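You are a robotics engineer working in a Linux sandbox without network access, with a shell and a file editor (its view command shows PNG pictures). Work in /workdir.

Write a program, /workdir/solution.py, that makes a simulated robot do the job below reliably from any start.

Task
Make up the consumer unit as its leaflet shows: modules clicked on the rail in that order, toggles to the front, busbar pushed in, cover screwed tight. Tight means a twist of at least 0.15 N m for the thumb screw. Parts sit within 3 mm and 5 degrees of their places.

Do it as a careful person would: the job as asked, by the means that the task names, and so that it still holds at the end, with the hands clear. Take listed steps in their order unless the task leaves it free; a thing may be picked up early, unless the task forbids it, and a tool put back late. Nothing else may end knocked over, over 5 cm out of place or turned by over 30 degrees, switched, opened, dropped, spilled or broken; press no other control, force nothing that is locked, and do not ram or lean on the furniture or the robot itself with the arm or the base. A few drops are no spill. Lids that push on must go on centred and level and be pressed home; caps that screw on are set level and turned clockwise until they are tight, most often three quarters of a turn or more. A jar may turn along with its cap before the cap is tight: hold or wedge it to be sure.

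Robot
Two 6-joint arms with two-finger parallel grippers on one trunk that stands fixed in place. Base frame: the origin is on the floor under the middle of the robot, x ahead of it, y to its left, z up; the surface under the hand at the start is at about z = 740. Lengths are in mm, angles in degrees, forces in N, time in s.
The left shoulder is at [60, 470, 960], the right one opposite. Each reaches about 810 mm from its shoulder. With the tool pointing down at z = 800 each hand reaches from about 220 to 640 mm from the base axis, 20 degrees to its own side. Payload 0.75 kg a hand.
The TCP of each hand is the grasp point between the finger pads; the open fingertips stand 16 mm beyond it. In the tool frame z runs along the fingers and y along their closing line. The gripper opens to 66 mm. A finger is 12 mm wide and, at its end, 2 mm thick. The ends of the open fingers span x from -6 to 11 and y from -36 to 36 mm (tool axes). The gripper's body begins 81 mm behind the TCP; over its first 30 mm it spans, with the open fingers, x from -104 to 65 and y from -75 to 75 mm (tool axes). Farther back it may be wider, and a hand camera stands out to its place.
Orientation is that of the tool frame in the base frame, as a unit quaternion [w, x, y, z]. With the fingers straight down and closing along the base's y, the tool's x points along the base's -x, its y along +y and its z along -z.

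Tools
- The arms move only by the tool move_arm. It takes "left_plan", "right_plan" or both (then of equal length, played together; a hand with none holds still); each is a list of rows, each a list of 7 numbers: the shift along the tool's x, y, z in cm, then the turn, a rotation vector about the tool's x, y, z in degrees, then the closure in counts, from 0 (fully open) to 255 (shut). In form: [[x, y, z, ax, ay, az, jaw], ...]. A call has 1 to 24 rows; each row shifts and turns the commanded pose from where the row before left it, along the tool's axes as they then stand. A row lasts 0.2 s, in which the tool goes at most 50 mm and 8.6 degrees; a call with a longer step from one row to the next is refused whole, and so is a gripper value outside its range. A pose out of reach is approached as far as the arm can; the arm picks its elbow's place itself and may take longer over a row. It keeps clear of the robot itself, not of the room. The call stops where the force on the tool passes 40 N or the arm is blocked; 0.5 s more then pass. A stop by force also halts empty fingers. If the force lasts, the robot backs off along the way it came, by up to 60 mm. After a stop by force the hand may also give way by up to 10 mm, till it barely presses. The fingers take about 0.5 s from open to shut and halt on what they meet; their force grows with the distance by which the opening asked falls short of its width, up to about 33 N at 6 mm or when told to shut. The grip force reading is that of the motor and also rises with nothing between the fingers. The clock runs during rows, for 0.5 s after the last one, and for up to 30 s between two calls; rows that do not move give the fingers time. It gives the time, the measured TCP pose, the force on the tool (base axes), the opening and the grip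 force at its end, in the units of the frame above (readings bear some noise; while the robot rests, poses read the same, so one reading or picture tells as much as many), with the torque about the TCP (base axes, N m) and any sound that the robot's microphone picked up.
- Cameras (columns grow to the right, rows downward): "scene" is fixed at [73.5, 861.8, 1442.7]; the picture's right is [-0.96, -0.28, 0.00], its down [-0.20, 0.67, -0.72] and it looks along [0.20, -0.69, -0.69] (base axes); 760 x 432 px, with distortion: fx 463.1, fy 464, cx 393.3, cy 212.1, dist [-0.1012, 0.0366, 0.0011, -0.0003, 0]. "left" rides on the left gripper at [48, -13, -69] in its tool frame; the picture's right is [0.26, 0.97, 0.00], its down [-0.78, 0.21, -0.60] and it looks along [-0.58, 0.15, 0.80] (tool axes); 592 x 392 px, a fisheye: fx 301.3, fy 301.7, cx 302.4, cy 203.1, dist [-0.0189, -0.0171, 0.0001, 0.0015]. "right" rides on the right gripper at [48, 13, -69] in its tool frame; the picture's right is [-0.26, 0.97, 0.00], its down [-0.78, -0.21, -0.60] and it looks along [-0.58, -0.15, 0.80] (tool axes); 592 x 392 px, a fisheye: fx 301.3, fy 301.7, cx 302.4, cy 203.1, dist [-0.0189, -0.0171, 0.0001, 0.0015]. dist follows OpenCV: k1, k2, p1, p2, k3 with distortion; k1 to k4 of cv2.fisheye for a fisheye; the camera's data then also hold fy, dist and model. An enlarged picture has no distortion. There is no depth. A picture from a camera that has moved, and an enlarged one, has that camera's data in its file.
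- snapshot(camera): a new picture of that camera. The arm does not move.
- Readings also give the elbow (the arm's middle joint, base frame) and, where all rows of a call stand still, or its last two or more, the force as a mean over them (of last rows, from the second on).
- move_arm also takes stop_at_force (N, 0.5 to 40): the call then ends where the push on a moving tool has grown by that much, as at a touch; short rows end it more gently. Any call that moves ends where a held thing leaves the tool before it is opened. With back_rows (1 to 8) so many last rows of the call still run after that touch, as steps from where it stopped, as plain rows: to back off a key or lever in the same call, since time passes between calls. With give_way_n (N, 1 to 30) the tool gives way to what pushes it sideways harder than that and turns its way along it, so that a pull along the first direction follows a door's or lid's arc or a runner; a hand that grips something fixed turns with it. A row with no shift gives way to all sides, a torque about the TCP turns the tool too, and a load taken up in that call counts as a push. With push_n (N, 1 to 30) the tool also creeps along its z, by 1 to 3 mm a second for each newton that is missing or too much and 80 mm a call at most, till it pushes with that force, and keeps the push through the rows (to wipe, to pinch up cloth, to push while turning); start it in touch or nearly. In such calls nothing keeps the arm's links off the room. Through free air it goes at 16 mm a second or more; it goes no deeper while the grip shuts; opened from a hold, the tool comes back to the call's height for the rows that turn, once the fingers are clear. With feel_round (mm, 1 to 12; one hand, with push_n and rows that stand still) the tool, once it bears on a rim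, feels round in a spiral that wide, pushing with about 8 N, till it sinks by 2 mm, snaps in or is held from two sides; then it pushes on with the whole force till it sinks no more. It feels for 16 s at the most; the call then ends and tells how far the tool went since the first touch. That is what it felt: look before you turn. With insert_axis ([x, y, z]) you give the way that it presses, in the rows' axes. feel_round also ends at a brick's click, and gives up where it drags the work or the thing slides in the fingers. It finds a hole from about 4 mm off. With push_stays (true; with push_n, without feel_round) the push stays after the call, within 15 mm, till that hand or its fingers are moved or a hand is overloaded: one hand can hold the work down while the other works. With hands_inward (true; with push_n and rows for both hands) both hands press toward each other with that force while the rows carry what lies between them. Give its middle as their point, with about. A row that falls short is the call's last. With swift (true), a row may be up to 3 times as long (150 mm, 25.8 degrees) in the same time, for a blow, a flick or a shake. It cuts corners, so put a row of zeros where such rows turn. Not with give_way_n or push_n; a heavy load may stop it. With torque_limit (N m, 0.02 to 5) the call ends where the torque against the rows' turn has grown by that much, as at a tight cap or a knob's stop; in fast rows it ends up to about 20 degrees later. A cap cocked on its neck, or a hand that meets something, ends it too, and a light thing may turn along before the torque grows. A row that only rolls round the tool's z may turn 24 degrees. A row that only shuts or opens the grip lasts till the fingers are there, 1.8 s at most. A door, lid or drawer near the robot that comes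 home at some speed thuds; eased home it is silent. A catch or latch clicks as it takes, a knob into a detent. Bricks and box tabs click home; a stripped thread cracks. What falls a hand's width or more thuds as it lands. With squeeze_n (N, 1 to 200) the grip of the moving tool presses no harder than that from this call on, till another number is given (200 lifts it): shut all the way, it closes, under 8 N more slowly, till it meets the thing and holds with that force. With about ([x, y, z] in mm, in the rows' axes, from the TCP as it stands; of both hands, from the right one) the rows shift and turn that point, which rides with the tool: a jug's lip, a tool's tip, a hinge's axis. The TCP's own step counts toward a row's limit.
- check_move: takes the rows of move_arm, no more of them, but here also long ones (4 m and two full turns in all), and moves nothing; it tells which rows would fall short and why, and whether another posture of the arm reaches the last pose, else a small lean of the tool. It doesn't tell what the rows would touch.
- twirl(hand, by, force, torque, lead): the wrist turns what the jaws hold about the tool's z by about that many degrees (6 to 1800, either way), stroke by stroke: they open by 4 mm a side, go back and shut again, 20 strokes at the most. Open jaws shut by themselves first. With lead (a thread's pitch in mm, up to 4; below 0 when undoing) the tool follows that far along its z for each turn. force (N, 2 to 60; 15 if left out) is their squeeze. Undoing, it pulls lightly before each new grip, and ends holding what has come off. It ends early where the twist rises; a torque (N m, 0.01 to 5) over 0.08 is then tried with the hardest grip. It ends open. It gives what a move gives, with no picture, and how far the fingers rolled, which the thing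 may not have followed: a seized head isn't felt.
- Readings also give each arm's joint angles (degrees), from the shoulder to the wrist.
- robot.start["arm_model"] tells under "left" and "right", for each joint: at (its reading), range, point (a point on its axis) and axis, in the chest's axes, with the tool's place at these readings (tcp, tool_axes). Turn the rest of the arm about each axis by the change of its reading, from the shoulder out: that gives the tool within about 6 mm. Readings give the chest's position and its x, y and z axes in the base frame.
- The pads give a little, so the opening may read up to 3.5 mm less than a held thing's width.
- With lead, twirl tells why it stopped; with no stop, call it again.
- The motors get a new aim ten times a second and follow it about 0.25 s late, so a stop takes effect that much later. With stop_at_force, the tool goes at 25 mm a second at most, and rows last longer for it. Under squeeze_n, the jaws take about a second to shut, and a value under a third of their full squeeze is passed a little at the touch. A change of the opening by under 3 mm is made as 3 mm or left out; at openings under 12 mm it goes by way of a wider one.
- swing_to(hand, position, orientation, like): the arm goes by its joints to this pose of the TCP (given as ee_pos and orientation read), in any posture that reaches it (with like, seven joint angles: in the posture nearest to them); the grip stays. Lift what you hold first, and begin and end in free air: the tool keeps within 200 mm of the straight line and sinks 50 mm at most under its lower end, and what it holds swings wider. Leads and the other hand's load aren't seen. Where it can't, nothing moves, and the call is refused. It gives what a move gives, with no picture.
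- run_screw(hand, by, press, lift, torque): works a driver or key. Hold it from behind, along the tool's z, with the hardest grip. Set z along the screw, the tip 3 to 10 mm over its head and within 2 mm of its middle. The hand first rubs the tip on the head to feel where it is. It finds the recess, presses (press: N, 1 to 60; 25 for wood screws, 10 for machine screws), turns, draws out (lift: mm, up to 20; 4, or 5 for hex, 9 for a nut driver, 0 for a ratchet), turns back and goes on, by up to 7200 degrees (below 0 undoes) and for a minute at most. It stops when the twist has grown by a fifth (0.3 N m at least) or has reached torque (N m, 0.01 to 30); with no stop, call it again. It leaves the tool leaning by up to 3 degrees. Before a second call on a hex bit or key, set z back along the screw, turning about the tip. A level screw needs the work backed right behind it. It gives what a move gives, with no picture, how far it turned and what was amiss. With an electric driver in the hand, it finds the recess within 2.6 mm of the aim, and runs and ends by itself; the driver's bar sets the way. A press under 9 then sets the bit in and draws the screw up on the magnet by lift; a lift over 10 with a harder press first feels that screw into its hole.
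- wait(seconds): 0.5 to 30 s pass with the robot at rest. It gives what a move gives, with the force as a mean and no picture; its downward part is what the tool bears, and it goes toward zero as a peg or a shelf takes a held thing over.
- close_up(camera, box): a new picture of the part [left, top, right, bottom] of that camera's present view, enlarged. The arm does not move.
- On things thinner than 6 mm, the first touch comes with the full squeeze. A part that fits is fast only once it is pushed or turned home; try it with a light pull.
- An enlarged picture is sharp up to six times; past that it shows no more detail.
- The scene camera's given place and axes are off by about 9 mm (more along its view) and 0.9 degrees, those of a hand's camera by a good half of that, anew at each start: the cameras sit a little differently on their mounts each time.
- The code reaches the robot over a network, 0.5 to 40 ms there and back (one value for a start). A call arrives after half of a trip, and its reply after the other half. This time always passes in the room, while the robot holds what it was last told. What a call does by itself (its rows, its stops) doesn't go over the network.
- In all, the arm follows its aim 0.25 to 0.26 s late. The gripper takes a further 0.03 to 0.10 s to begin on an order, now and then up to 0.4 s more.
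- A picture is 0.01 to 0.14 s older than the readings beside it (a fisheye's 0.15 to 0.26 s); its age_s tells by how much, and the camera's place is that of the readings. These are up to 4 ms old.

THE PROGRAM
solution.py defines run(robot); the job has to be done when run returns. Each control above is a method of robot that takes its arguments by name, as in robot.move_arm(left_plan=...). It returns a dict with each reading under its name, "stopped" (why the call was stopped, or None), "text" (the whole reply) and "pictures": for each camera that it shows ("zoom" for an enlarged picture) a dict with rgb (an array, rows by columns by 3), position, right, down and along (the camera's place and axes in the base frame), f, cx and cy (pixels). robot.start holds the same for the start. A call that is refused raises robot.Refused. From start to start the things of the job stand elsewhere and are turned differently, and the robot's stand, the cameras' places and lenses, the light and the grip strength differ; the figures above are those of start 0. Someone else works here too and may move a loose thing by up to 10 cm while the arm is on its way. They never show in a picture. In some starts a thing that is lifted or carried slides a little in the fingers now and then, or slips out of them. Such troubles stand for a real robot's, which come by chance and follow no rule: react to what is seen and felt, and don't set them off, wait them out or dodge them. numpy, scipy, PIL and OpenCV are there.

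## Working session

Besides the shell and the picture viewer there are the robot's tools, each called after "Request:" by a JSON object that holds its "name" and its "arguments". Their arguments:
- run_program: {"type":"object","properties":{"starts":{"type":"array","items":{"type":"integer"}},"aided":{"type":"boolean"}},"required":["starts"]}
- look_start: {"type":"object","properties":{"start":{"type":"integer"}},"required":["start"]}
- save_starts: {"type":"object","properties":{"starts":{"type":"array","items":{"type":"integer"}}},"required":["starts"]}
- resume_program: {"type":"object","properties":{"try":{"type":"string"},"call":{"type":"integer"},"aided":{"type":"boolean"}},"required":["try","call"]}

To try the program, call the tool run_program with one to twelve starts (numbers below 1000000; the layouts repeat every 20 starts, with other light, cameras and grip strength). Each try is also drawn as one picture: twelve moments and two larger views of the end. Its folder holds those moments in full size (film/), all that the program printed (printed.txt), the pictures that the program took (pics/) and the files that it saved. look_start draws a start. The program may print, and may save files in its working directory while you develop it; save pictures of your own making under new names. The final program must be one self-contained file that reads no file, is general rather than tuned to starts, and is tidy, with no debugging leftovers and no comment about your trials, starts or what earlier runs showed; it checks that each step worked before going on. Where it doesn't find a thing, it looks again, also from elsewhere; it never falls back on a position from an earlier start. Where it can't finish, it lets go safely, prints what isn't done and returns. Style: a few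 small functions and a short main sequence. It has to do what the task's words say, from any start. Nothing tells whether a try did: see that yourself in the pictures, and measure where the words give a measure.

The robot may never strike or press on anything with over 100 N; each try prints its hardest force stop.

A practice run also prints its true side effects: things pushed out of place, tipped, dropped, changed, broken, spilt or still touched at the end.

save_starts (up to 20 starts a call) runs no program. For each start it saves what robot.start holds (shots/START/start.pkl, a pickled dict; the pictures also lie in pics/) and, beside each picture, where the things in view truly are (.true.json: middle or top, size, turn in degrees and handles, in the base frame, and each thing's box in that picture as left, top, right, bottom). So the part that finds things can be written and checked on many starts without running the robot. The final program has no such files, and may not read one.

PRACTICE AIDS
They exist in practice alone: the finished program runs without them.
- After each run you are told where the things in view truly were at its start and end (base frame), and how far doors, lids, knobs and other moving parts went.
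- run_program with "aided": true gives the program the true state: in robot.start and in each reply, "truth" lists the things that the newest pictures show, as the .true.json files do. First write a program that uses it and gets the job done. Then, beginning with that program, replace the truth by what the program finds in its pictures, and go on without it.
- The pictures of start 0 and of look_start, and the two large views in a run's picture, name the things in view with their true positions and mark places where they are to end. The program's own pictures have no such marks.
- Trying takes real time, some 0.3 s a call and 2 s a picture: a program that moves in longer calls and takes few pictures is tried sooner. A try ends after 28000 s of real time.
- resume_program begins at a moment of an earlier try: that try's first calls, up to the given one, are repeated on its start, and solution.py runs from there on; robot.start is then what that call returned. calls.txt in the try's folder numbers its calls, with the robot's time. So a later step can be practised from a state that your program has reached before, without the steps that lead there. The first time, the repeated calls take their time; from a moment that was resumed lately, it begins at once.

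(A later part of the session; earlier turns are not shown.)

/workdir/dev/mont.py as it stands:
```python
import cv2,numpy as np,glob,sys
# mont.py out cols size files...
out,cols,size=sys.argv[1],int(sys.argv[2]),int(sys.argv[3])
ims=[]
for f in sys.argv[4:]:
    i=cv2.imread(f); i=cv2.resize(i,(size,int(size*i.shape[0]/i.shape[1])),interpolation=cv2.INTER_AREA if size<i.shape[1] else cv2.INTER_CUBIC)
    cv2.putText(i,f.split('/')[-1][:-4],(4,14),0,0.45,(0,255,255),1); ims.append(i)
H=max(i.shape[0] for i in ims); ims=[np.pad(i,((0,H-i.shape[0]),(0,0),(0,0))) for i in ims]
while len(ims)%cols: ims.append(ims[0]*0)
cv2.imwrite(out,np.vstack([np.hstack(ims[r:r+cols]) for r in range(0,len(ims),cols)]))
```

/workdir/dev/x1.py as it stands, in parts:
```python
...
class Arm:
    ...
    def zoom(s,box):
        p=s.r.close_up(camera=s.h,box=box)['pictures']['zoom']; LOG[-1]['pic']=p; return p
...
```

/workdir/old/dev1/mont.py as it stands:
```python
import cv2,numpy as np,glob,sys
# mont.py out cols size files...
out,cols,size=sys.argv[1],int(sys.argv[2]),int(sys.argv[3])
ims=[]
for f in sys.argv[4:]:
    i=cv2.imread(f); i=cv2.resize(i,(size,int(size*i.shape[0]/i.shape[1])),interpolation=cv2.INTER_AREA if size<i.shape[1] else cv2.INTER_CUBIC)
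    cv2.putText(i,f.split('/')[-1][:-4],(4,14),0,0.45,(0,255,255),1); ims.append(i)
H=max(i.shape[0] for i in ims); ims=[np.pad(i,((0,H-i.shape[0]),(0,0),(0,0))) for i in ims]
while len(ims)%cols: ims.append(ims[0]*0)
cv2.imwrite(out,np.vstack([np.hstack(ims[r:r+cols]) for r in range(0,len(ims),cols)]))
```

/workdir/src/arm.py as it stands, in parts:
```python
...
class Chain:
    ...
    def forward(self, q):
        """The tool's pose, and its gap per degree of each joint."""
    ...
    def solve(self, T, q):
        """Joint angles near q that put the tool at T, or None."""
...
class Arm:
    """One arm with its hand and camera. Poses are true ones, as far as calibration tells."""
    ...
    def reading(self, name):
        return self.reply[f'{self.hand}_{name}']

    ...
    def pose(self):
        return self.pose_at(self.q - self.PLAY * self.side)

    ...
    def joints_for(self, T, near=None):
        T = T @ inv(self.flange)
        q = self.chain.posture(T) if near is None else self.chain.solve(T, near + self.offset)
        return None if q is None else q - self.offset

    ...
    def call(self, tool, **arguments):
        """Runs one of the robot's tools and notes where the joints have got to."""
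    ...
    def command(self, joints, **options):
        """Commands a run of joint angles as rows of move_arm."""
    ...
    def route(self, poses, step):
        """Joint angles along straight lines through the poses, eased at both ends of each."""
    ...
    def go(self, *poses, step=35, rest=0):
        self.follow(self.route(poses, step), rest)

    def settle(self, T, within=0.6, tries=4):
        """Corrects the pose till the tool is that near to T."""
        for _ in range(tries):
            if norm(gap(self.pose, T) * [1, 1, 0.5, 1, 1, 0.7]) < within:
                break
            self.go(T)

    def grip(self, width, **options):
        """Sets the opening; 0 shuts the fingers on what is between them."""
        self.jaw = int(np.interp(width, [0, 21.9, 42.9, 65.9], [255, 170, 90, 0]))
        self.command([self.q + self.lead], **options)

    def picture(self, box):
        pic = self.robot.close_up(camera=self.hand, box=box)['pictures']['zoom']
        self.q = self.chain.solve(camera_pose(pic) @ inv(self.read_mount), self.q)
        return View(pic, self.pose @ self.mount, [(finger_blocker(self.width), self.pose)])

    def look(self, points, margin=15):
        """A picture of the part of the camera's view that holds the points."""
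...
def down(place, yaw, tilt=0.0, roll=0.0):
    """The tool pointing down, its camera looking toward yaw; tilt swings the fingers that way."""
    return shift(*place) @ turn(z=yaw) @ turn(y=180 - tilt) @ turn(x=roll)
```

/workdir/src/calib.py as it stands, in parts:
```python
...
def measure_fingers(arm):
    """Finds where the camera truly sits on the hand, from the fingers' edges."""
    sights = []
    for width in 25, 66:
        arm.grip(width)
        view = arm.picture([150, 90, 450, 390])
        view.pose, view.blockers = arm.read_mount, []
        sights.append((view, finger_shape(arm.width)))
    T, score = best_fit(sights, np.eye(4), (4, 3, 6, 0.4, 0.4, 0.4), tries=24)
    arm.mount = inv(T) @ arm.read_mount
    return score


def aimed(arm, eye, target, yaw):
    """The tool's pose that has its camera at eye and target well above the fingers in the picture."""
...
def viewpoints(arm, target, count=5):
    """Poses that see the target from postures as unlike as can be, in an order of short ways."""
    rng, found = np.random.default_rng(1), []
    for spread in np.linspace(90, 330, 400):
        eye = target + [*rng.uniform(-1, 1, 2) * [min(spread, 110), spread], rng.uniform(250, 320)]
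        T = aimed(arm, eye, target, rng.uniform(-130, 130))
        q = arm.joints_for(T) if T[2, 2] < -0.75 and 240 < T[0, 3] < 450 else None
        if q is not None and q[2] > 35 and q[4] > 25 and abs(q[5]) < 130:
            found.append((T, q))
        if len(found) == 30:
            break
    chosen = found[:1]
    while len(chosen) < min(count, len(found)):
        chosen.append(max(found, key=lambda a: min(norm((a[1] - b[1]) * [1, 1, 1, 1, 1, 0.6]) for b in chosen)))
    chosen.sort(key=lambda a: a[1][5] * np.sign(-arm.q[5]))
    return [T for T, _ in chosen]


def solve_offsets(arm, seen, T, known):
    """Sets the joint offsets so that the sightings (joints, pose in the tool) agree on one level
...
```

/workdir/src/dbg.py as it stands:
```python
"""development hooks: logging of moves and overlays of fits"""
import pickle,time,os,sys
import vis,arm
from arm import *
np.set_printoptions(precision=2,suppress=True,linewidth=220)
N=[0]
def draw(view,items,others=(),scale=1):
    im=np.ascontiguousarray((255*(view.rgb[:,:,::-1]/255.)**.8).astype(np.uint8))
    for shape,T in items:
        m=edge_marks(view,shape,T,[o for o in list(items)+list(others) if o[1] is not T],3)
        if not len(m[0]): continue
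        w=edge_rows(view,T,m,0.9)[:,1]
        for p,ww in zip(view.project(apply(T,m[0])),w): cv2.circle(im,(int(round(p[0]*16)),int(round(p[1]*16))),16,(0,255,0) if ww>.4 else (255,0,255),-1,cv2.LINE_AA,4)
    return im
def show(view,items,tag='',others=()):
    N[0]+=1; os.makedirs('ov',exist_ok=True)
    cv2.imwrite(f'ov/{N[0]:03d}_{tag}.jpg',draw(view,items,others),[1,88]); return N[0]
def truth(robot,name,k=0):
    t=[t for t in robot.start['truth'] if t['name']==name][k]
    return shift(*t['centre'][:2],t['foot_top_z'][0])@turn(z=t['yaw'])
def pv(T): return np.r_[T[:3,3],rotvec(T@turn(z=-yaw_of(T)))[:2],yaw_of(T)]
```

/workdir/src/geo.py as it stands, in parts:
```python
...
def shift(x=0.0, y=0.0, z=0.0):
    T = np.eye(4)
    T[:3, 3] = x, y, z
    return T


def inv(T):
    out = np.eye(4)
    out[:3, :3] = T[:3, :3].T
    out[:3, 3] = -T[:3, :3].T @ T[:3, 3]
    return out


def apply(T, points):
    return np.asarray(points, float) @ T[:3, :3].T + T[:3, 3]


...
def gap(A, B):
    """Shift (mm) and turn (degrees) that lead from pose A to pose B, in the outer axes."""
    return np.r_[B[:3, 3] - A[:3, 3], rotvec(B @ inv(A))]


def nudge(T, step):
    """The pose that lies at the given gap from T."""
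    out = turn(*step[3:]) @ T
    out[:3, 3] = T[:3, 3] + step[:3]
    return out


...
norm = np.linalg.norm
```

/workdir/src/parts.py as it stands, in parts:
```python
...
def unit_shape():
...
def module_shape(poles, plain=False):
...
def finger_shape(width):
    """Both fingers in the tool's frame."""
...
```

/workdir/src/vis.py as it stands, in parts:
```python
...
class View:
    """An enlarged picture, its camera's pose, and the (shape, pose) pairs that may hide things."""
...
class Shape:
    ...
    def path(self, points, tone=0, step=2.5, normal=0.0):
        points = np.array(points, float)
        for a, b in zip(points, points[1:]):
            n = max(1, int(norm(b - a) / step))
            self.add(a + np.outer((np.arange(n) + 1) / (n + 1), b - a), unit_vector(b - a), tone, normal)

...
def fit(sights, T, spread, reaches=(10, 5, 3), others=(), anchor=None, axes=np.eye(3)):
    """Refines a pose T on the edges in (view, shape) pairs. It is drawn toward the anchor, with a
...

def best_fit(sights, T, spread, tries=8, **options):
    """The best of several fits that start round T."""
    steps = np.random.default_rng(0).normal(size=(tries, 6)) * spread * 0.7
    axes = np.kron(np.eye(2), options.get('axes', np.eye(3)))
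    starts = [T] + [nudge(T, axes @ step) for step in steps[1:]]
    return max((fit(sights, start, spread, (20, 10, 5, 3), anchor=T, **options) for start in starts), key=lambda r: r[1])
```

View /workdir/tmp/a.png

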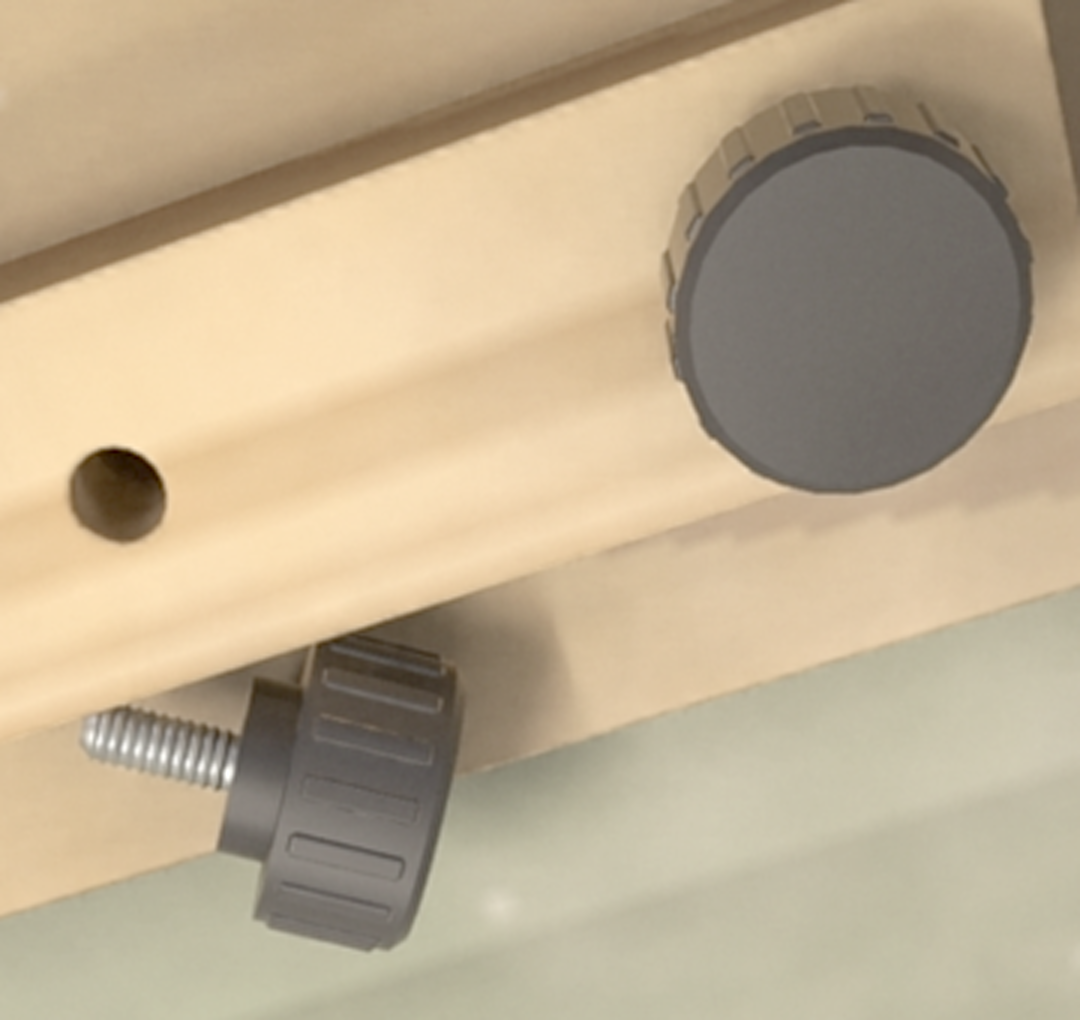

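```bash
cd /workdir; z(){ ls runs/011_start$1/pics/*zoom.png | sed -n $2p; }; python dev/mont.py tmp/a.png 4 300 $(z 10 3) $(z 10 4) $(z 10 5) $(z 10 6) $(z 13 3) $(z 15 4) $(z 14 5) $(z 9 6)
```

```text
(no output)
```

View /workdir/tmp/a.png

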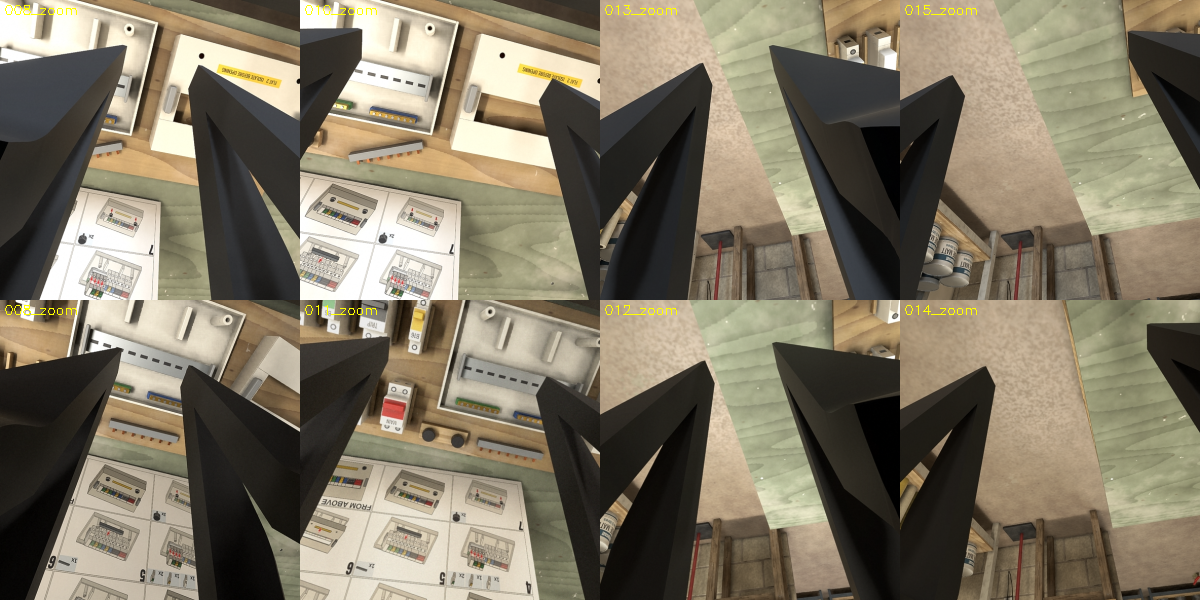

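```bash
cd /workdir; cat > tmp/t.py <<'E'
import sys; sys.path.insert(0,'src')
from dbg import *
import glob,json
def load(f,pose):
    j=json.load(open(f[:-4]+'.json')); j['rgb']=cv2.imread(f)[:,:,::-1].copy(); return View(j,pose)
for st,h in ((10,'left'),(10,'right'),(13,'left'),(15,'left'),(14,'right'),(9,'right'),(2,'left')):
    class R: start=pickle.load(open(f'shots/{st}/start.pkl','rb'))
    a=Arm(R,h); F=sorted(glob.glob(f'runs/011_start{st}/pics/*zoom.png'))[2 if h=='left' else 4:][:2]
    for f,ws in zip(F,((23,25,27,30),(60,63,65.9))):
        v=load(f,a.read_mount)
        for w in ws:
            T,sc=best_fit([(v,finger_shape(w))],np.eye(4),np.array((6,5,7,.4,.4,.4)),tries=60)
            print(st,h,w,'%.2f'%sc,gap(np.eye(4),T)[:3],end=' | ')
        print()
E
python tmp/t.py
```

```text
10 left 23 0.79 [ 12.6   -2.15 -19.41] | 10 left 25 0.96 [ 10.18  -1.17 -13.51] | 10 left 27 0.82 [ 7.32 -0.17 -6.36] | 10 left 30 0.78 [2.56 1.31 5.86] | 
10 left 60 0.45 [ 7.62  5.12 -7.95] | 10 left 63 0.51 [ 7.64 -4.73 -4.64] | 10 left 65.9 0.54 [ 7.11 -3.62 -3.74] | 
10 right 23 0.81 [ 10.91  -1.67 -15.  ] | 10 right 25 0.96 [ 8.3  -2.93 -8.43] | 10 right 27 0.85 [ 5.38 -4.27 -0.88] | 10 right 30 0.80 [ 0.49 -6.32 12.01] | 
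10 right 60 0.59 [ 6.63  0.59 -3.92] | 10 right 63 0.58 [ 7.62 -1.24 -5.1 ] | 10 right 65.9 0.97 [ 8.26 -3.05 -8.17] | 
13 left 23 0.79 [  9.04  -3.2  -14.44] | 13 left 25 0.97 [ 6.36 -2.35 -8.18] | 13 left 27 0.89 [ 3.33 -1.48 -0.99] | 13 left 30 0.81 [-1.8  -0.22 11.59] | 
13 left 60 0.64 [ 5.77  0.9  -5.91] | 13 left 63 0.74 [ 5.71 -0.26 -5.45] | 13 left 65.9 0.90 [ 5.5  -2.04 -6.09] | 
15 left 23 0.83 [ 7.91  3.94 -7.15] | 15 left 25 0.95 [ 5.    5.39 -0.1 ] | 15 left 27 0.88 [1.78 6.9  7.8 ] | 15 left 30 0.83 [-3.85  9.32 22.17] | 
15 left 60 0.82 [ 8.21  3.96 -7.9 ] | 15 left 63 0.89 [ 6.4   4.72 -3.38] | 15 left 65.9 0.96 [4.69 5.55 0.76] | 
14 right 23 0.82 [ 11.88  -0.02 -15.51] | 14 right 25 0.97 [ 9.46 -1.18 -9.3 ] | 14 right 27 0.86 [ 6.66 -2.37 -2.  ] | 14 right 30 0.80 [ 1.81 -4.2  10.98] | 
14 right 60 0.56 [ 6.91  3.41 -0.36] | 14 right 63 0.66 [ 9.1   0.29 -7.38] | 14 right 65.9 0.73 [ 8.73 -1.83 -6.9 ] | 
9 right 23 0.74 [10.28  7.02 -8.29] | 9 right 25 0.93 [ 7.41  6.5  -0.93] | 9 right 27 0.84 [4.31 6.01 7.01] | 9 right 30 0.61 [6.19 4.19 2.45] | 
9 right 60 0.78 [ 9.88  6.76 -7.25] | 9 right 63 0.92 [ 8.13  6.5  -2.67] | 9 right 65.9 0.97 [6.45 6.3  1.58] | 
2 left 23 0.80 [ 2.51  0.6  -4.4 ] | 2 left 25 0.91 [-1.28  1.85  4.02] | 2 left 27 0.84 [-5.01  3.08 12.21] | 2 left 30 0.76 [-10.72   4.91  24.98] | 
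2 left 60 0.71 [ 2.81  0.6  -5.05] | 2 left 63 0.81 [ 0.67  1.22 -0.12] | 2 left 65.9 0.91 [-1.31  1.88  4.2 ] | 
```

```bash
cd /workdir; python - <<'E'
import re
s=open('src/vis.py').read()
s=s[:s.index('def best_fit')]+'''def best_fit(sights, T, spread, tries=8, **options):
    """The best of several fits that start round T; a clearly good one ends the search."""
    steps = np.random.default_rng(0).normal(size=(tries, 6)) * spread * 0.8
    steps[0] = 0
    best = T, 0.0
    for step in steps @ np.kron(np.eye(2), options.get('axes', np.eye(3))).T:
        best = max(best, fit(sights, nudge(T, step), spread, (20, 10, 5, 3), anchor=T, **options), key=lambda r: r[1])
        if best[1] > 0.88:
            break
    return best
'''
open('src/vis.py','w').write(s)
s=open('src/calib.py').read()
s=s.replace('''    T, score = best_fit(sights, np.eye(4), (4, 3, 6, 0.4, 0.4, 0.4), tries=24)
''','''    spread = 7, 5, 8, 0.4, 0.4, 0.4
    T, score = fit(sights, best_fit(sights[:1], np.eye(4), spread, tries=200)[0], spread, anchor=np.eye(4))
''')
s=s.replace('''    for spread in np.linspace(90, 330, 400):
        eye = target + [*rng.uniform(-1, 1, 2) * [min(spread, 110), spread], rng.uniform(250, 320)]
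        T = aimed(arm, eye, target, rng.uniform(-130, 130))
        q = arm.joints_for(T) if T[2, 2] < -0.75 and 240 < T[0, 3] < 450 else None
        if q is not None and q[2] > 35 and q[4] > 25 and abs(q[5]) < 130:
            found.append((T, q))
''','''    for far in np.linspace(0, 1, 1500):
        eye = target + [rng.uniform(-110, 110), rng.uniform(-1, 1) * (90 + 600 * far), rng.uniform(250, 320 + 100 * far)]
        T = aimed(arm, eye, target, rng.uniform(-110, 110))
        near = norm(T[:3, 3] - 200 * T[:3, 2] - arm.chain.points[1]) < 575
        q = arm.joints_for(T) if near and T[2, 2] < 0.6 * far - 0.8 and 240 < T[0, 3] < 450 else None
        if q is not None and q[2] > 35 and q[4] > 25 and abs(q[3]) < 70 and abs(q[5]) < 110:
            found.append((T, q))
''')
open('src/calib.py','w').write(s)
E
cat >> src/dbg.py <<'E'
class Proxy:
    """counts calls, logs replies"""
    def __init__(s,robot,n=0): s.r=robot; s.n=n; s.start=robot.start; s.Refused=robot.Refused; s.f=open('calls.log','w')
    def __getattr__(s,name):
        def f(**kw):
            t=time.time(); r=getattr(s.r,name)(**kw); s.n+=1
            if name!='close_up':
                h=kw.get('hand') or ('left' if 'left_plan' in kw else 'right' if 'right_plan' in kw else 'left')
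                extra={k:v for k,v in r.items() if not k.startswith(('left','right','chest')) and k not in('t','text','pictures','truth') and v}
                opts={k:(len(v) if k.endswith('plan') else v) for k,v in kw.items()}
                print(s.n,r['t'],name,opts,r[h+'_ee_pos'],'F',r[h+'_wrist_force'],'M',r[h+'_ft_torque'],'w',r[h+'_grip_width'],r[h+'_grip_force'],extra or '',file=s.f,flush=True)
            return r
        return f
LOGF=[]
def log(*a):
    if not LOGF: LOGF.append(open('dev.log','w'))
    print(*a,file=LOGF[0],flush=True)
class Pk(pickle.Pickler):
    def persistent_id(s,o): return 'robot' if isinstance(o,Proxy) else None
def checkpoint(robot,name,state):
    with open(f'ck_{name}.pkl','wb') as f: pickle.dump((robot.n,N[0]),f); Pk(f).dump(state)
    log('CHECKPOINT',name,'call',robot.n)
def restore(robot,path):
    class U(pickle.Unpickler):
        def persistent_load(s,p): return robot
    with open(path,'rb') as f:
        robot.n,N[0]=pickle.load(f); return U(f).load()
E
cat > src/exp.py <<'E'
from dbg import *
from calib import *
class Thing:
    def __init__(s,name,shape,pose): s.name,s.shape,s.pose,s.grip=name,shape,pose,None
def corners(shape,T,grow=0):
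    lo,hi=shape.P.min(0)-grow,shape.P.max(0)+grow
    return apply(T,[(x,y,z) for x in(lo[0],hi[0]) for y in(lo[1],hi[1]) for z in(lo[2],hi[2])])
def calibrate(a,U,known):
    S=unit_shape(); seen=[]
    for k,T in enumerate(viewpoints(a,U[:3,3])):
        a.go(T,rest=1); v=a.look(corners(S,U),25 if k<2 else 12)
        G,sc=best_fit([(v,S)],U,(12,12,8,2,2,3),tries=40)
        log(a.hand,k,a.q.round(0),'score %.2f'%sc,gap(U,G))
        if sc>.75:
            seen.append((a.q-a.PLAY*a.side,inv(a.pose)@G)); U2,m=solve_offsets(a,seen,U,known)
            if not known: U=U2
    log(a.hand,'offsets',a.offset,'flange',gap(np.eye(4),a.flange),'worst %.1f'%m,'unit',pv(U))
    return U
def setup(robot):
    L,R=Arm(robot,'left'),Arm(robot,'right')
    U0=truth(robot,'consumer unit')
    R.go(down([280,-380,1050],0)); log(measure_fingers(L))
    U=calibrate(L,U0,False); C=U@inv(U0); K={'unit':Thing('unit',unit_shape(),U)}; n={}
    for t in robot.start['truth']:
        k=n[t['name']]=n.get(t['name'],-1)+1; w=t['name'].split()
        if t['tilt']: continue
        sh={'switch':lambda:module_shape(2),'breaker':lambda:module_shape(1),'module':lambda:module_shape(1,True),'busbar':busbar_shape,'cover':cover_shape,'screw':screw_shape}.get(w[-1])
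        name=(w[0] if w[-1] in('switch','breaker','module') else w[-1])+(str(k) if k else '')
        if sh: K[name]=Thing(name,sh(),C@truth(robot,t['name'],k))
    return L,R,K
def others(K,t): return [(o.shape,o.pose) for o in K.values() if o is not t]
def refind(v,K,t,spread=(6,6,1.5,.4,.4,3)):
    T,sc=best_fit([(v,t.shape)],t.pose,spread,others=others(K,t)); log('  refind',t.name,'%.2f'%sc,gap(t.pose,T),show(v,[(t.shape,T)],t.name,others(K,t))); t.pose=T; return sc
def held(a,v,K,t,spread=(3,.7,3,1,3,1)):
    T,sc=best_fit([(v,t.shape)],a.pose@t.grip,spread,others=others(K,t),axes=a.pose[:3,:3]); g=inv(a.pose)@T
    log('  held',t.name,'%.2f'%sc,gap(t.grip,g),show(v,[(t.shape,T)],'held',others(K,t))); t.grip,t.pose=g,T; return sc
MODGRIP=down((-2.5,0,63),180)
def pick(a,K,t,G,width,up=45):
    a.grip(width); T=t.pose@G
    a.go(shift(0,0,max(0,900-a.pose[2,3]))@a.pose,shift(0,0,900-T[2,3])@T,shift(0,0,up)@T,rest=1)
    refind(a.look(corners(t.shape,t.pose)),K,t); T=t.pose@G
    a.go(shift(0,0,22)@T,step=20); log('  above',gap(shift(0,0,22)@T,a.pose)); a.go(T,step=12); log('  at',gap(T,a.pose)); a.settle(T,1.2,2); log('  settled',gap(T,a.pose))
    a.grip(0); t.grip=inv(a.pose)@t.pose; log('  width',a.width,a.reading('grip_force'))
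    a.go(shift(0,0,100)@T,step=20,rest=1); held(a,a.look(corners(t.shape,a.pose@t.grip)),K,t); log('  grip vs plan',gap(G,inv(t.grip)))
WIDE=[110,0,490,330]
def both(a,K,t):
    v=a.picture(WIDE); held(a,v,K,t,(1,.5,1,.5,1,.5)); refind(v,K,K['unit'],(3,3,1,.3,.3,1)); return inv(K['unit'].pose)@t.pose
E
cat > solution.py <<'E'
import sys; sys.path.insert(0,'/workdir/src')
from exp import *
def run(robot):
    robot=Proxy(robot); L,R,K=setup(robot); checkpoint(robot,'cal',(L,R,K))
    t=K['red']; U=K['unit']
    pick(L,K,t,MODGRIP,62)
    seat=shift(-81,RAIL_Y,14.5)
    def at(dx=0,dy=0,dz=0): return U.pose@shift(dx,dy,dz)@seat@inv(t.grip)
    L.go(at(4,0,85),at(4,0,14),rest=1); log('rel',gap(seat,both(L,K,t)))
    L.go(at(0,0,9)); L.settle(at(0,0,9)); log('rel',gap(seat,both(L,K,t)))
    checkpoint(robot,'hover',(L,R,K))
    for z in (7,5.5,4,2.5,1,0,-2):
        L.go(at(0,0,z)); log(z,gap(at(),L.pose),L.lead,L.reading('wrist_force'))
    log('rel',gap(seat,both(L,K,t)))
    for f in 10,20,28:
        L.call('move_arm',left_plan=[[0,0,0,0,0,0,255]]*8,push_n=f); log(L.reply['text']); log('rel',gap(seat,both(L,K,t)))
E
```

```text
(no output)
```

Request:
{"name": "run_program", "arguments": {"starts": [15], "aided": true}}

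```text
start 15: the program ran to its end; ended at 55 s after 45 calls; force stops 3, the hardest at 52 N; side effects: ways main is still touched; picture: runs/012_start15/film.png
truly, at the start (base frame, mm): consumer unit middle [300.0, 360.0, 779.0], turned -90.0 degrees; comb busbar middle [450.0, 391.0, 756.0], turned -90.0 degrees; unit cover middle [308.0, 645.0, 778.0], turned -90.0 degrees; red main switch middle [406.0, 171.0, 785.0], turned -90.0 degrees; black trip switch middle [272.0, 120.0, 785.0], turned -90.0 degrees; blue breaker middle [407.0, 61.0, 785.0], turned -90.0 degrees; yellow breaker middle [408.0, -34.0, 785.0], turned -90.0 degrees; blue breaker middle [272.0, 10.0, 785.0], turned -90.0 degrees; green breaker middle [407.0, 111.0, 785.0], turned -90.0 degrees; yellow breaker middle [271.0, 180.0, 785.0], turned -90.0 degrees; green breaker middle [272.0, 60.0, 785.0], turned -90.0 degrees; blank module middle [407.0, 11.0, 781.0], turned -90.0 degrees; thumb screw middle [445.0, 286.0, 765.0], turned -90.0 degrees; thumb screw middle [446.0, 233.0, 765.0], turned -90.0 degrees; consumer unit kit board middle [330.0, 360.0, 751.0], turned -90.0 degrees; consumer unit leaflet middle [625.0, 239.0, 873.0], turned -86.0 degrees
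truly, at the end (base frame, mm): consumer unit middle [300.0, 360.0, 779.0], turned -90.0 degrees; comb busbar middle [450.0, 391.0, 756.0], turned -90.0 degrees; unit cover middle [308.0, 645.0, 778.0], turned -90.0 degrees; red main switch middle [320.0, 441.0, 805.0], turned -90.0 degrees; black trip switch middle [272.0, 120.0, 785.0], turned -90.0 degrees; blue breaker middle [407.0, 61.0, 785.0], turned -90.0 degrees; yellow breaker middle [408.0, -34.0, 785.0], turned -90.0 degrees; blue breaker middle [272.0, 10.0, 785.0], turned -90.0 degrees; green breaker middle [407.0, 111.0, 785.0], turned -90.0 degrees; yellow breaker middle [271.0, 180.0, 785.0], turned -90.0 degrees; green breaker middle [272.0, 60.0, 785.0], turned -90.0 degrees; blank module middle [407.0, 11.0, 781.0], turned -90.0 degrees; thumb screw middle [445.0, 286.0, 765.0], turned -90.0 degrees; thumb screw middle [446.0, 233.0, 765.0], turned -90.0 degrees; consumer unit kit board middle [330.0, 360.0, 751.0], turned -90.0 degrees; consumer unit leaflet middle [625.0, 239.0, 873.0], turned -86.0 degrees
```

```bash
cd /workdir/runs/012*; grep -v "^right_\|^chest\|elbow" dev.log; tail -22 calls.log
```

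```text
0.9521708279926989
left 0 [ 33.  16.  94. -16.  97. -77.] score 0.94 [ 6.41 14.09  4.45  3.24 -0.67 -0.6 ]
left 1 [ 24. -28. 136. -11.  73. -53.] score 0.94 [-1.13  0.19  0.46  0.64 -0.28 -0.38]
left 2 [ 25.  -4. 114.   0.  91.   6.] score 0.97 [ 2.5  -0.01 -0.84 -0.06 -0.03  0.16]
left 3 [-22. -30. 144.  33.  79.  22.] score 0.94 [ 2.5   1.89 -0.38  0.11 -0.01  0.19]
left 4 [ 20. -20. 135.  11.  55. 110.] score 0.96 [-1.   -1.35  0.1  -0.17  0.07 -0.03]
left offsets [-0.   -0.38  0.19  2.98 -1.12 -0.13] flange [0.83 0.41 0.48 0.01 0.03 0.  ] worst 1.6 unit [300.82 354.53 748.61   0.     0.   -90.04]
CHECKPOINT cal call 16
  refind red 0.81 [-1.58 -2.28  0.46 -0.37 -0.1   0.  ] 1
  above [-1.94  0.68 -6.08  0.61  0.35 -0.09]
  at [-2.08 -0.01 -0.6   0.34  0.62  0.15]
  settled [ 0.79  0.24 -1.87 -0.12 -0.15 -0.04]
  width 44.4 33.1
  held red 0.81 [ 0.59 -1.95  0.29 -0.32  0.1  -0.27] 2
  grip vs plan [-1.43  0.28 -0.75  0.54 -0.08 -0.1 ]
  held red 0.80 [-0.12 -0.13 -0.08  0.08 -0.05 -0.  ] 3
  refind unit 0.93 [ 2.27 -0.05 -0.09  0.29 -0.16  0.1 ] 4
rel [ 6.4  -3.42 13.86  0.13 -1.21  0.27]
  held red 0.78 [-0.03 -0.04 -0.    0.04 -0.    0.04] 5
  refind unit 0.92 [-0.12 -0.32  1.2   0.01 -0.24 -0.05] 6
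rel [-1.18  0.73  8.   -0.03  0.2  -0.15]
CHECKPOINT hover call 31
7 [-1.59 -1.07  5.9  -0.07 -0.09 -0.07] [-0.06  0.85  0.    0.05  0.22 -0.01] [-0.2, 0.1, 3.9]
5.5 [-2.37  0.23  3.76  0.01  0.38  0.13] [-0.15  0.7  -0.42 -0.13  0.22 -0.17] [-9.6, -0.4, 0.6]
4 [ 1.15  0.57  4.07  0.18 -0.03 -0.13] [-0.17  0.7  -0.2   0.13 -0.22 -0.17] [-8.6, 1.0, 3.2]
2.5 [ 2.34  0.55  3.83 -0.04 -0.21 -0.05] [ 0.07  0.85  0.42  0.1  -0.22  0.1 ] [5.7, 0.4, 9.0]
1 [ 3.31  0.68  3.75 -0.04 -0.82 -0.06] [ 0.17  0.85  0.42 -0.04 -0.05  0.17] [8.5, 1.9, 19.6]
0 [ 4.05  0.58  3.28 -0.1  -1.23  0.14] [0.17 0.85 0.42 0.13 0.22 0.16] [7.1, 5.5, 28.7]
-2 [ 4.57  0.37  3.3  -0.04 -1.39  0.24] [ 0.17  0.85  0.42  0.13  0.22 -0.15] [3.2, 7.4, 38.0]
  held red 0.79 [ 0.14  0.95 -0.53 -1.14  0.31  0.28] 7
  refind unit 0.92 [ 0.99  0.54 -1.   -0.05  0.03  0.18] 8
rel [-0.77  4.65  4.58  0.28 -0.25 -0.2 ]
t: 51.6
left_ee_pos: [319.7, 446.4, 829.2]
left_orientation: [0.022, -0.694, 0.72, 0.008]
left_wrist_force: [-2.8, 2.4, 3.7]
left_ft_torque: [-0.29, -0.1, -0.03]
left_grip_width: 44.4
left_grip_force: 33.6
left_joint angles: [7.0, 1.0, 0.0, 139.1, -3.8, 39.0, 97.8]
left joints allow a turn about the tool's z of: [270.0, -70.0]
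stops so far: 1, the hardest at 40 N
stopped in row 1 (left hand): the force on the tool passed its limit at 40 N (the readings are from after the stop); the commanded pose is now the measured one
  held red 0.80 [ 0.03  0.5  -0.21 -0.51  0.04  0.1 ] 9
  refind unit 0.91 [-0.43 -0.18 -0.16  0.06 -0.01 -0.07] 10
rel [-0.57  4.46  4.52 -0.2  -0.27 -0.35]
t: 53.1
left_ee_pos: [319.9, 446.3, 829.2]
left_orientation: [0.024, -0.692, 0.721, 0.006]
left_wrist_force: [-2.8, 1.8, 4.7]
left_mean force: [-4.29, 0.43, 18.28]
left_ft_torque: [-0.31, 0.04, 0.01]
left_grip_width: 44.4
left_grip_force: 33.2
left_joint angles: [7.2, 0.9, 0.0, 139.2, -4.1, 38.8, 98.0]
left joints allow a turn about the tool's z of: [270.0, -70.0]
stops so far: 2, the hardest at 47 N
stopped in row 4 (left hand): the force on the tool passed its limit at 47 N (the readings are from after the stop); the commanded pose is now the measured one
  held red 0.78 [ 0.13  0.15 -0.1  -0.14  0.14  0.02] 11
  refind unit 0.91 [-0.24 -0.01 -0.    0.08  0.06  0.05] 12
rel [-0.37  4.96  4.63 -0.1  -0.33 -0.6 ]
t: 54.7
left_ee_pos: [320.0, 446.2, 829.3]
left_orientation: [0.025, -0.692, 0.722, 0.006]
left_wrist_force: [-5.0, 1.0, 2.8]
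left_mean force: [-6.07, 2.12, 18.7]
left_ft_torque: [-0.19, -0.17, -0.08]
left_grip_width: 44.8
left_grip_force: 33.0
left_joint angles: [7.3, 0.9, 0.0, 139.3, -4.3, 38.6, 98.1]
left joints allow a turn about the tool's z of: [270.0, -70.0]
stops so far: 3, the hardest at 52 N
stopped in row 4 (left hand): the force on the tool passed its limit at 52 N (the readings are from after the stop); the commanded pose is now the measured one
  held red 0.78 [ 0.2   0.03  0.04 -0.03  0.2  -0.02] 13
  refind unit 0.91 [-0.04  0.29 -0.15  0.01  0.03 -0.03] 14
rel [-0.21  5.15  4.68  0.04 -0.43 -0.75]
15 26.4 move_arm {'left_plan': 17} [294.2, 348.3, 943.3] F [-6.3, 4.9, -0.6] M [0.06, 0.41, -0.09] w 66.1 0.0 
17 27.4 move_arm {'left_plan': 1} [294.9, 347.5, 943.5] F [-6.4, 1.3, 1.8] M [0.17, 0.42, -0.06] w 61.9 0.1 
18 31.0 move_arm {'left_plan': 15} [409.6, 176.0, 850.0] F [2.7, -2.2, 5.1] M [0.24, 0.33, 0.1] w 61.9 0.1 
20 32.2 move_arm {'left_plan': 1} [405.8, 176.4, 825.3] F [2.3, -1.3, 4.3] M [0.33, 0.26, 0.0] w 61.9 0.0 
21 33.3 move_arm {'left_plan': 3} [406.1, 176.5, 808.7] F [0.2, -1.0, 15.7] M [0.34, -0.17, 0.08] w 60.9 0.1 
22 34.1 move_arm {'left_plan': 1} [407.9, 176.0, 808.3] F [5.3, -7.1, 3.3] M [0.25, 0.48, 0.07] w 62.3 1.1 
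23 34.8 move_arm {'left_plan': 1} [410.6, 175.7, 809.8] F [-4.0, 3.5, -3.6] M [-0.16, -0.04, 0.0] w 61.9 0.1 
24 36.3 move_arm {'left_plan': 1} [411.6, 176.6, 810.5] F [-3.6, 2.3, -0.7] M [-0.06, -0.16, 0.01] w 44.4 33.1 
25 38.6 move_arm {'left_plan': 9} [408.9, 176.8, 902.8] F [-0.4, -0.3, -9.5] M [-0.32, -0.29, -0.03] w 44.4 33.0 
27 42.9 move_arm {'left_plan': 17} [311.4, 441.2, 839.0] F [1.6, 0.7, 4.9] M [0.08, 0.43, -0.01] w 44.4 33.0 
29 44.0 move_arm {'left_plan': 1} [313.9, 445.2, 832.4] F [-8.6, -0.1, 0.9] M [0.06, 0.42, 0.0] w 44.4 33.1 
30 44.7 move_arm {'left_plan': 1} [316.8, 447.3, 835.4] F [-1.2, -0.7, -12.8] M [0.0, -0.36, -0.1] w 44.4 32.6 
32 45.9 move_arm {'left_plan': 1} [313.8, 445.1, 832.4] F [-0.2, 0.1, 3.9] M [0.1, 0.29, -0.02] w 44.4 32.7 
33 46.6 move_arm {'left_plan': 1} [314.2, 447.2, 830.3] F [-9.6, -0.4, 0.6] M [0.0, 0.06, 0.1] w 44.4 32.6 
34 47.5 move_arm {'left_plan': 1} [318.0, 447.2, 830.6] F [-8.6, 1.0, 3.2] M [0.08, 0.4, 0.03] w 44.4 33.0 
35 48.3 move_arm {'left_plan': 1} [319.1, 447.1, 830.3] F [5.7, 0.4, 9.0] M [-0.06, 0.18, -0.02] w 44.4 33.3 
36 49.0 move_arm {'left_plan': 1} [318.7, 447.2, 830.2] F [8.5, 1.9, 19.6] M [-0.28, 0.42, 0.05] w 44.4 33.0 
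37 49.8 move_arm {'left_plan': 1} [319.4, 446.8, 829.7] F [7.1, 5.5, 28.7] M [-0.14, 0.68, 0.09] w 44.4 33.2 
38 50.5 move_arm {'left_plan': 1} [319.8, 446.6, 829.3] F [3.2, 7.4, 38.0] M [-0.13, 0.63, 0.09] w 44.4 32.7 
40 51.6 move_arm {'left_plan': 8, 'push_n': 10} [319.7, 446.4, 829.2] F [-2.8, 2.4, 3.7] M [-0.29, -0.1, -0.03] w 44.4 33.6 {'stopped': 'stopped in row 1 (left hand): the force on the tool passed its limit at 40 N (the readings are from after the stop); the commanded pose is now the measured one', 'stops so far': '1, the hardest at 40 N', 'stopped in row 1 (left hand)': 'the force on the tool passed its limit at 40 N (the readings are from after the stop); the commanded pose is now the measured one'}
42 53.1 move_arm {'left_plan': 8, 'push_n': 20} [319.9, 446.3, 829.2] F [-2.8, 1.8, 4.7] M [-0.31, 0.04, 0.01] w 44.4 33.2 {'stopped': 'stopped in row 4 (left hand): the force on the tool passed its limit at 47 N (the readings are from after the stop); the commanded pose is now the measured one', 'stops so far': '2, the hardest at 47 N', 'stopped in row 4 (left hand)': 'the force on the tool passed its limit at 47 N (the readings are from after the stop); the commanded pose is now the measured one'}
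44 54.7 move_arm {'left_plan': 8, 'push_n': 28} [320.0, 446.2, 829.3] F [-5.0, 1.0, 2.8] M [-0.19, -0.17, -0.08] w 44.8 33.0 {'stopped': 'stopped in row 4 (left hand): the force on the tool passed its limit at 52 N (the readings are from after the stop); the commanded pose is now the measured one', 'stops so far': '3, the hardest at 52 N', 'stopped in row 4 (left hand)': 'the force on the tool passed its limit at 52 N (the readings are from after the stop); the commanded pose is now the measured one'}
```

```bash
cd /workdir
cat > solution.py <<'E'
import sys; sys.path.insert(0,'/workdir/src')
from exp import *
def run(robot):
    robot=Proxy(robot); L,R=Arm(robot,'left'),Arm(robot,'right'); D=[]
    R.go(down([280,-380,1050],0))
    def cmd(tag,qs): L.command(qs); D.append((tag,qs[-1].copy(),L.q.copy(),L.reading('wrist_force'),L.reading('ft_torque')))
    sg=np.array([1,1,1,1,-1,1]); A=np.array([.12,.25,.17,.12,.12,.12])*sg
    rng=np.random.default_rng(0)
    for k,p in enumerate(([290,370,880],[340,170,880],[380,20,880])):
        r=L.route([down(p,90)],35); cmd(('go',k),r); q0=r[-1]
        for s in [*range(1,9),*range(7,-9,-1),*range(-7,7)]: cmd(('tri',k),[q0+A*s])
        F=np.array([.3,1.,.55,.25,.35,.25])*sg
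        for i in range(6):
            q1=q0+rng.normal(size=6)*.6
            n=1+i%2
            cmd(('dith%d'%n,k),[q1+F*a*(-1)**j for j,a in enumerate((1.4,1.25,1.1,.95,.8,.65,.5,.3,0)) for _ in range(n)])
        T=down(p,90)
        for i in range(2):
            for dz,n in ((30,3),(10,1),(0,8),(30,3),(0,12)):
                a=L.chain.forward(L.q+L.lead)[0]; b=shift(0,0,dz)@T
                cmd(('z%d_%d'%(dz,n),k),[L.chain.solve(nudge(a,gap(a,b)*(j+1)/n),q0) for j in range(n)])
    pickle.dump(D,open('log.pkl','wb'))
E
```

```text
(no output)
```

Request:
{"name": "run_program", "arguments": {"starts": [15,4]}}

```text
start 15: the program ran to its end; ended at 206 s after 166 calls; force stops 0; side effects: none; picture: runs/013_start15/film.png
truly, at the start (base frame, mm): consumer unit middle [300.0, 360.0, 779.0], turned -90.0 degrees; comb busbar middle [450.0, 391.0, 756.0], turned -90.0 degrees; unit cover middle [308.0, 645.0, 778.0], turned -90.0 degrees; red main switch middle [406.0, 171.0, 785.0], turned -90.0 degrees; black trip switch middle [272.0, 120.0, 785.0], turned -90.0 degrees; blue breaker middle [407.0, 61.0, 785.0], turned -90.0 degrees; yellow breaker middle [408.0, -34.0, 785.0], turned -90.0 degrees; blue breaker middle [272.0, 10.0, 785.0], turned -90.0 degrees; green breaker middle [407.0, 111.0, 785.0], turned -90.0 degrees; yellow breaker middle [271.0, 180.0, 785.0], turned -90.0 degrees; green breaker middle [272.0, 60.0, 785.0], turned -90.0 degrees; blank module middle [407.0, 11.0, 781.0], turned -90.0 degrees; thumb screw middle [445.0, 286.0, 765.0], turned -90.0 degrees; thumb screw middle [446.0, 233.0, 765.0], turned -90.0 degrees; consumer unit kit board middle [330.0, 360.0, 751.0], turned -90.0 degrees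; consumer unit leaflet middle [625.0, 239.0, 873.0], turned -86.0 degrees
truly, at the end (base frame, mm): consumer unit middle [300.0, 360.0, 779.0], turned -90.0 degrees; comb busbar middle [450.0, 391.0, 756.0], turned -90.0 degrees; unit cover middle [308.0, 645.0, 778.0], turned -90.0 degrees; red main switch middle [406.0, 171.0, 785.0], turned -90.0 degrees; black trip switch middle [272.0, 120.0, 785.0], turned -90.0 degrees; blue breaker middle [407.0, 61.0, 785.0], turned -90.0 degrees; yellow breaker middle [408.0, -34.0, 785.0], turned -90.0 degrees; blue breaker middle [272.0, 10.0, 785.0], turned -90.0 degrees; green breaker middle [407.0, 111.0, 785.0], turned -90.0 degrees; yellow breaker middle [271.0, 180.0, 785.0], turned -90.0 degrees; green breaker middle [272.0, 60.0, 785.0], turned -90.0 degrees; blank module middle [407.0, 11.0, 781.0], turned -90.0 degrees; thumb screw middle [445.0, 286.0, 765.0], turned -90.0 degrees; thumb screw middle [446.0, 233.0, 765.0], turned -90.0 degrees; consumer unit leaflet middle [625.0, 239.0, 873.0], turned -86.0 degrees; consumer unit kit board middle [330.0, 360.0, 751.0], turned -90.0 degrees

start 4: the program ran to its end; ended at 205 s after 166 calls; force stops 0; side effects: none; picture: runs/013_start4/film.png
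truly, at the start (base frame, mm): consumer unit middle [298.0, 173.0, 779.0], turned -88.0 degrees; comb busbar middle [447.0, 207.0, 756.0], turned -88.0 degrees; unit cover middle [299.0, 458.0, 778.0], turned -88.0 degrees; red main switch middle [409.0, -14.0, 785.0], turned -88.0 degrees; black trip switch middle [275.0, -68.0, 785.0], turned -88.0 degrees; blue breaker middle [412.0, -124.0, 785.0], turned -88.0 degrees; yellow breaker middle [415.0, -219.0, 785.0], turned -88.0 degrees; blue breaker middle [279.0, -178.0, 785.0], turned -88.0 degrees; green breaker middle [411.0, -74.0, 785.0], turned -88.0 degrees; yellow breaker middle [274.0, -8.0, 785.0], turned -88.0 degrees; green breaker middle [277.0, -128.0, 785.0], turned -88.0 degrees; blank module middle [414.0, -174.0, 781.0], turned -88.0 degrees; thumb screw middle [445.0, 102.0, 765.0], turned -88.0 degrees; thumb screw middle [447.0, 49.0, 765.0], turned -88.0 degrees; consumer unit kit board middle [328.0, 174.0, 751.0], turned -88.0 degrees; consumer unit leaflet middle [620.0, 227.0, 873.0], turned -86.0 degrees
truly, at the end (base frame, mm): consumer unit middle [298.0, 173.0, 779.0], turned -88.0 degrees; comb busbar middle [447.0, 207.0, 756.0], turned -88.0 degrees; unit cover middle [299.0, 458.0, 778.0], turned -88.0 degrees; red main switch middle [409.0, -14.0, 785.0], turned -88.0 degrees; black trip switch middle [275.0, -68.0, 785.0], turned -88.0 degrees; blue breaker middle [412.0, -124.0, 785.0], turned -88.0 degrees; yellow breaker middle [415.0, -219.0, 785.0], turned -88.0 degrees; blue breaker middle [279.0, -178.0, 785.0], turned -88.0 degrees; green breaker middle [411.0, -74.0, 785.0], turned -88.0 degrees; yellow breaker middle [274.0, -8.0, 785.0], turned -88.0 degrees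; green breaker middle [277.0, -128.0, 785.0], turned -88.0 degrees; blank module middle [414.0, -174.0, 781.0], turned -88.0 degrees; thumb screw middle [445.0, 102.0, 765.0], turned -88.0 degrees; thumb screw middle [447.0, 49.0, 765.0], turned -88.0 degrees; consumer unit kit board middle [328.0, 174.0, 751.0], turned -88.0 degrees; consumer unit leaflet middle [620.0, 227.0, 873.0], turned -86.0 degrees
```

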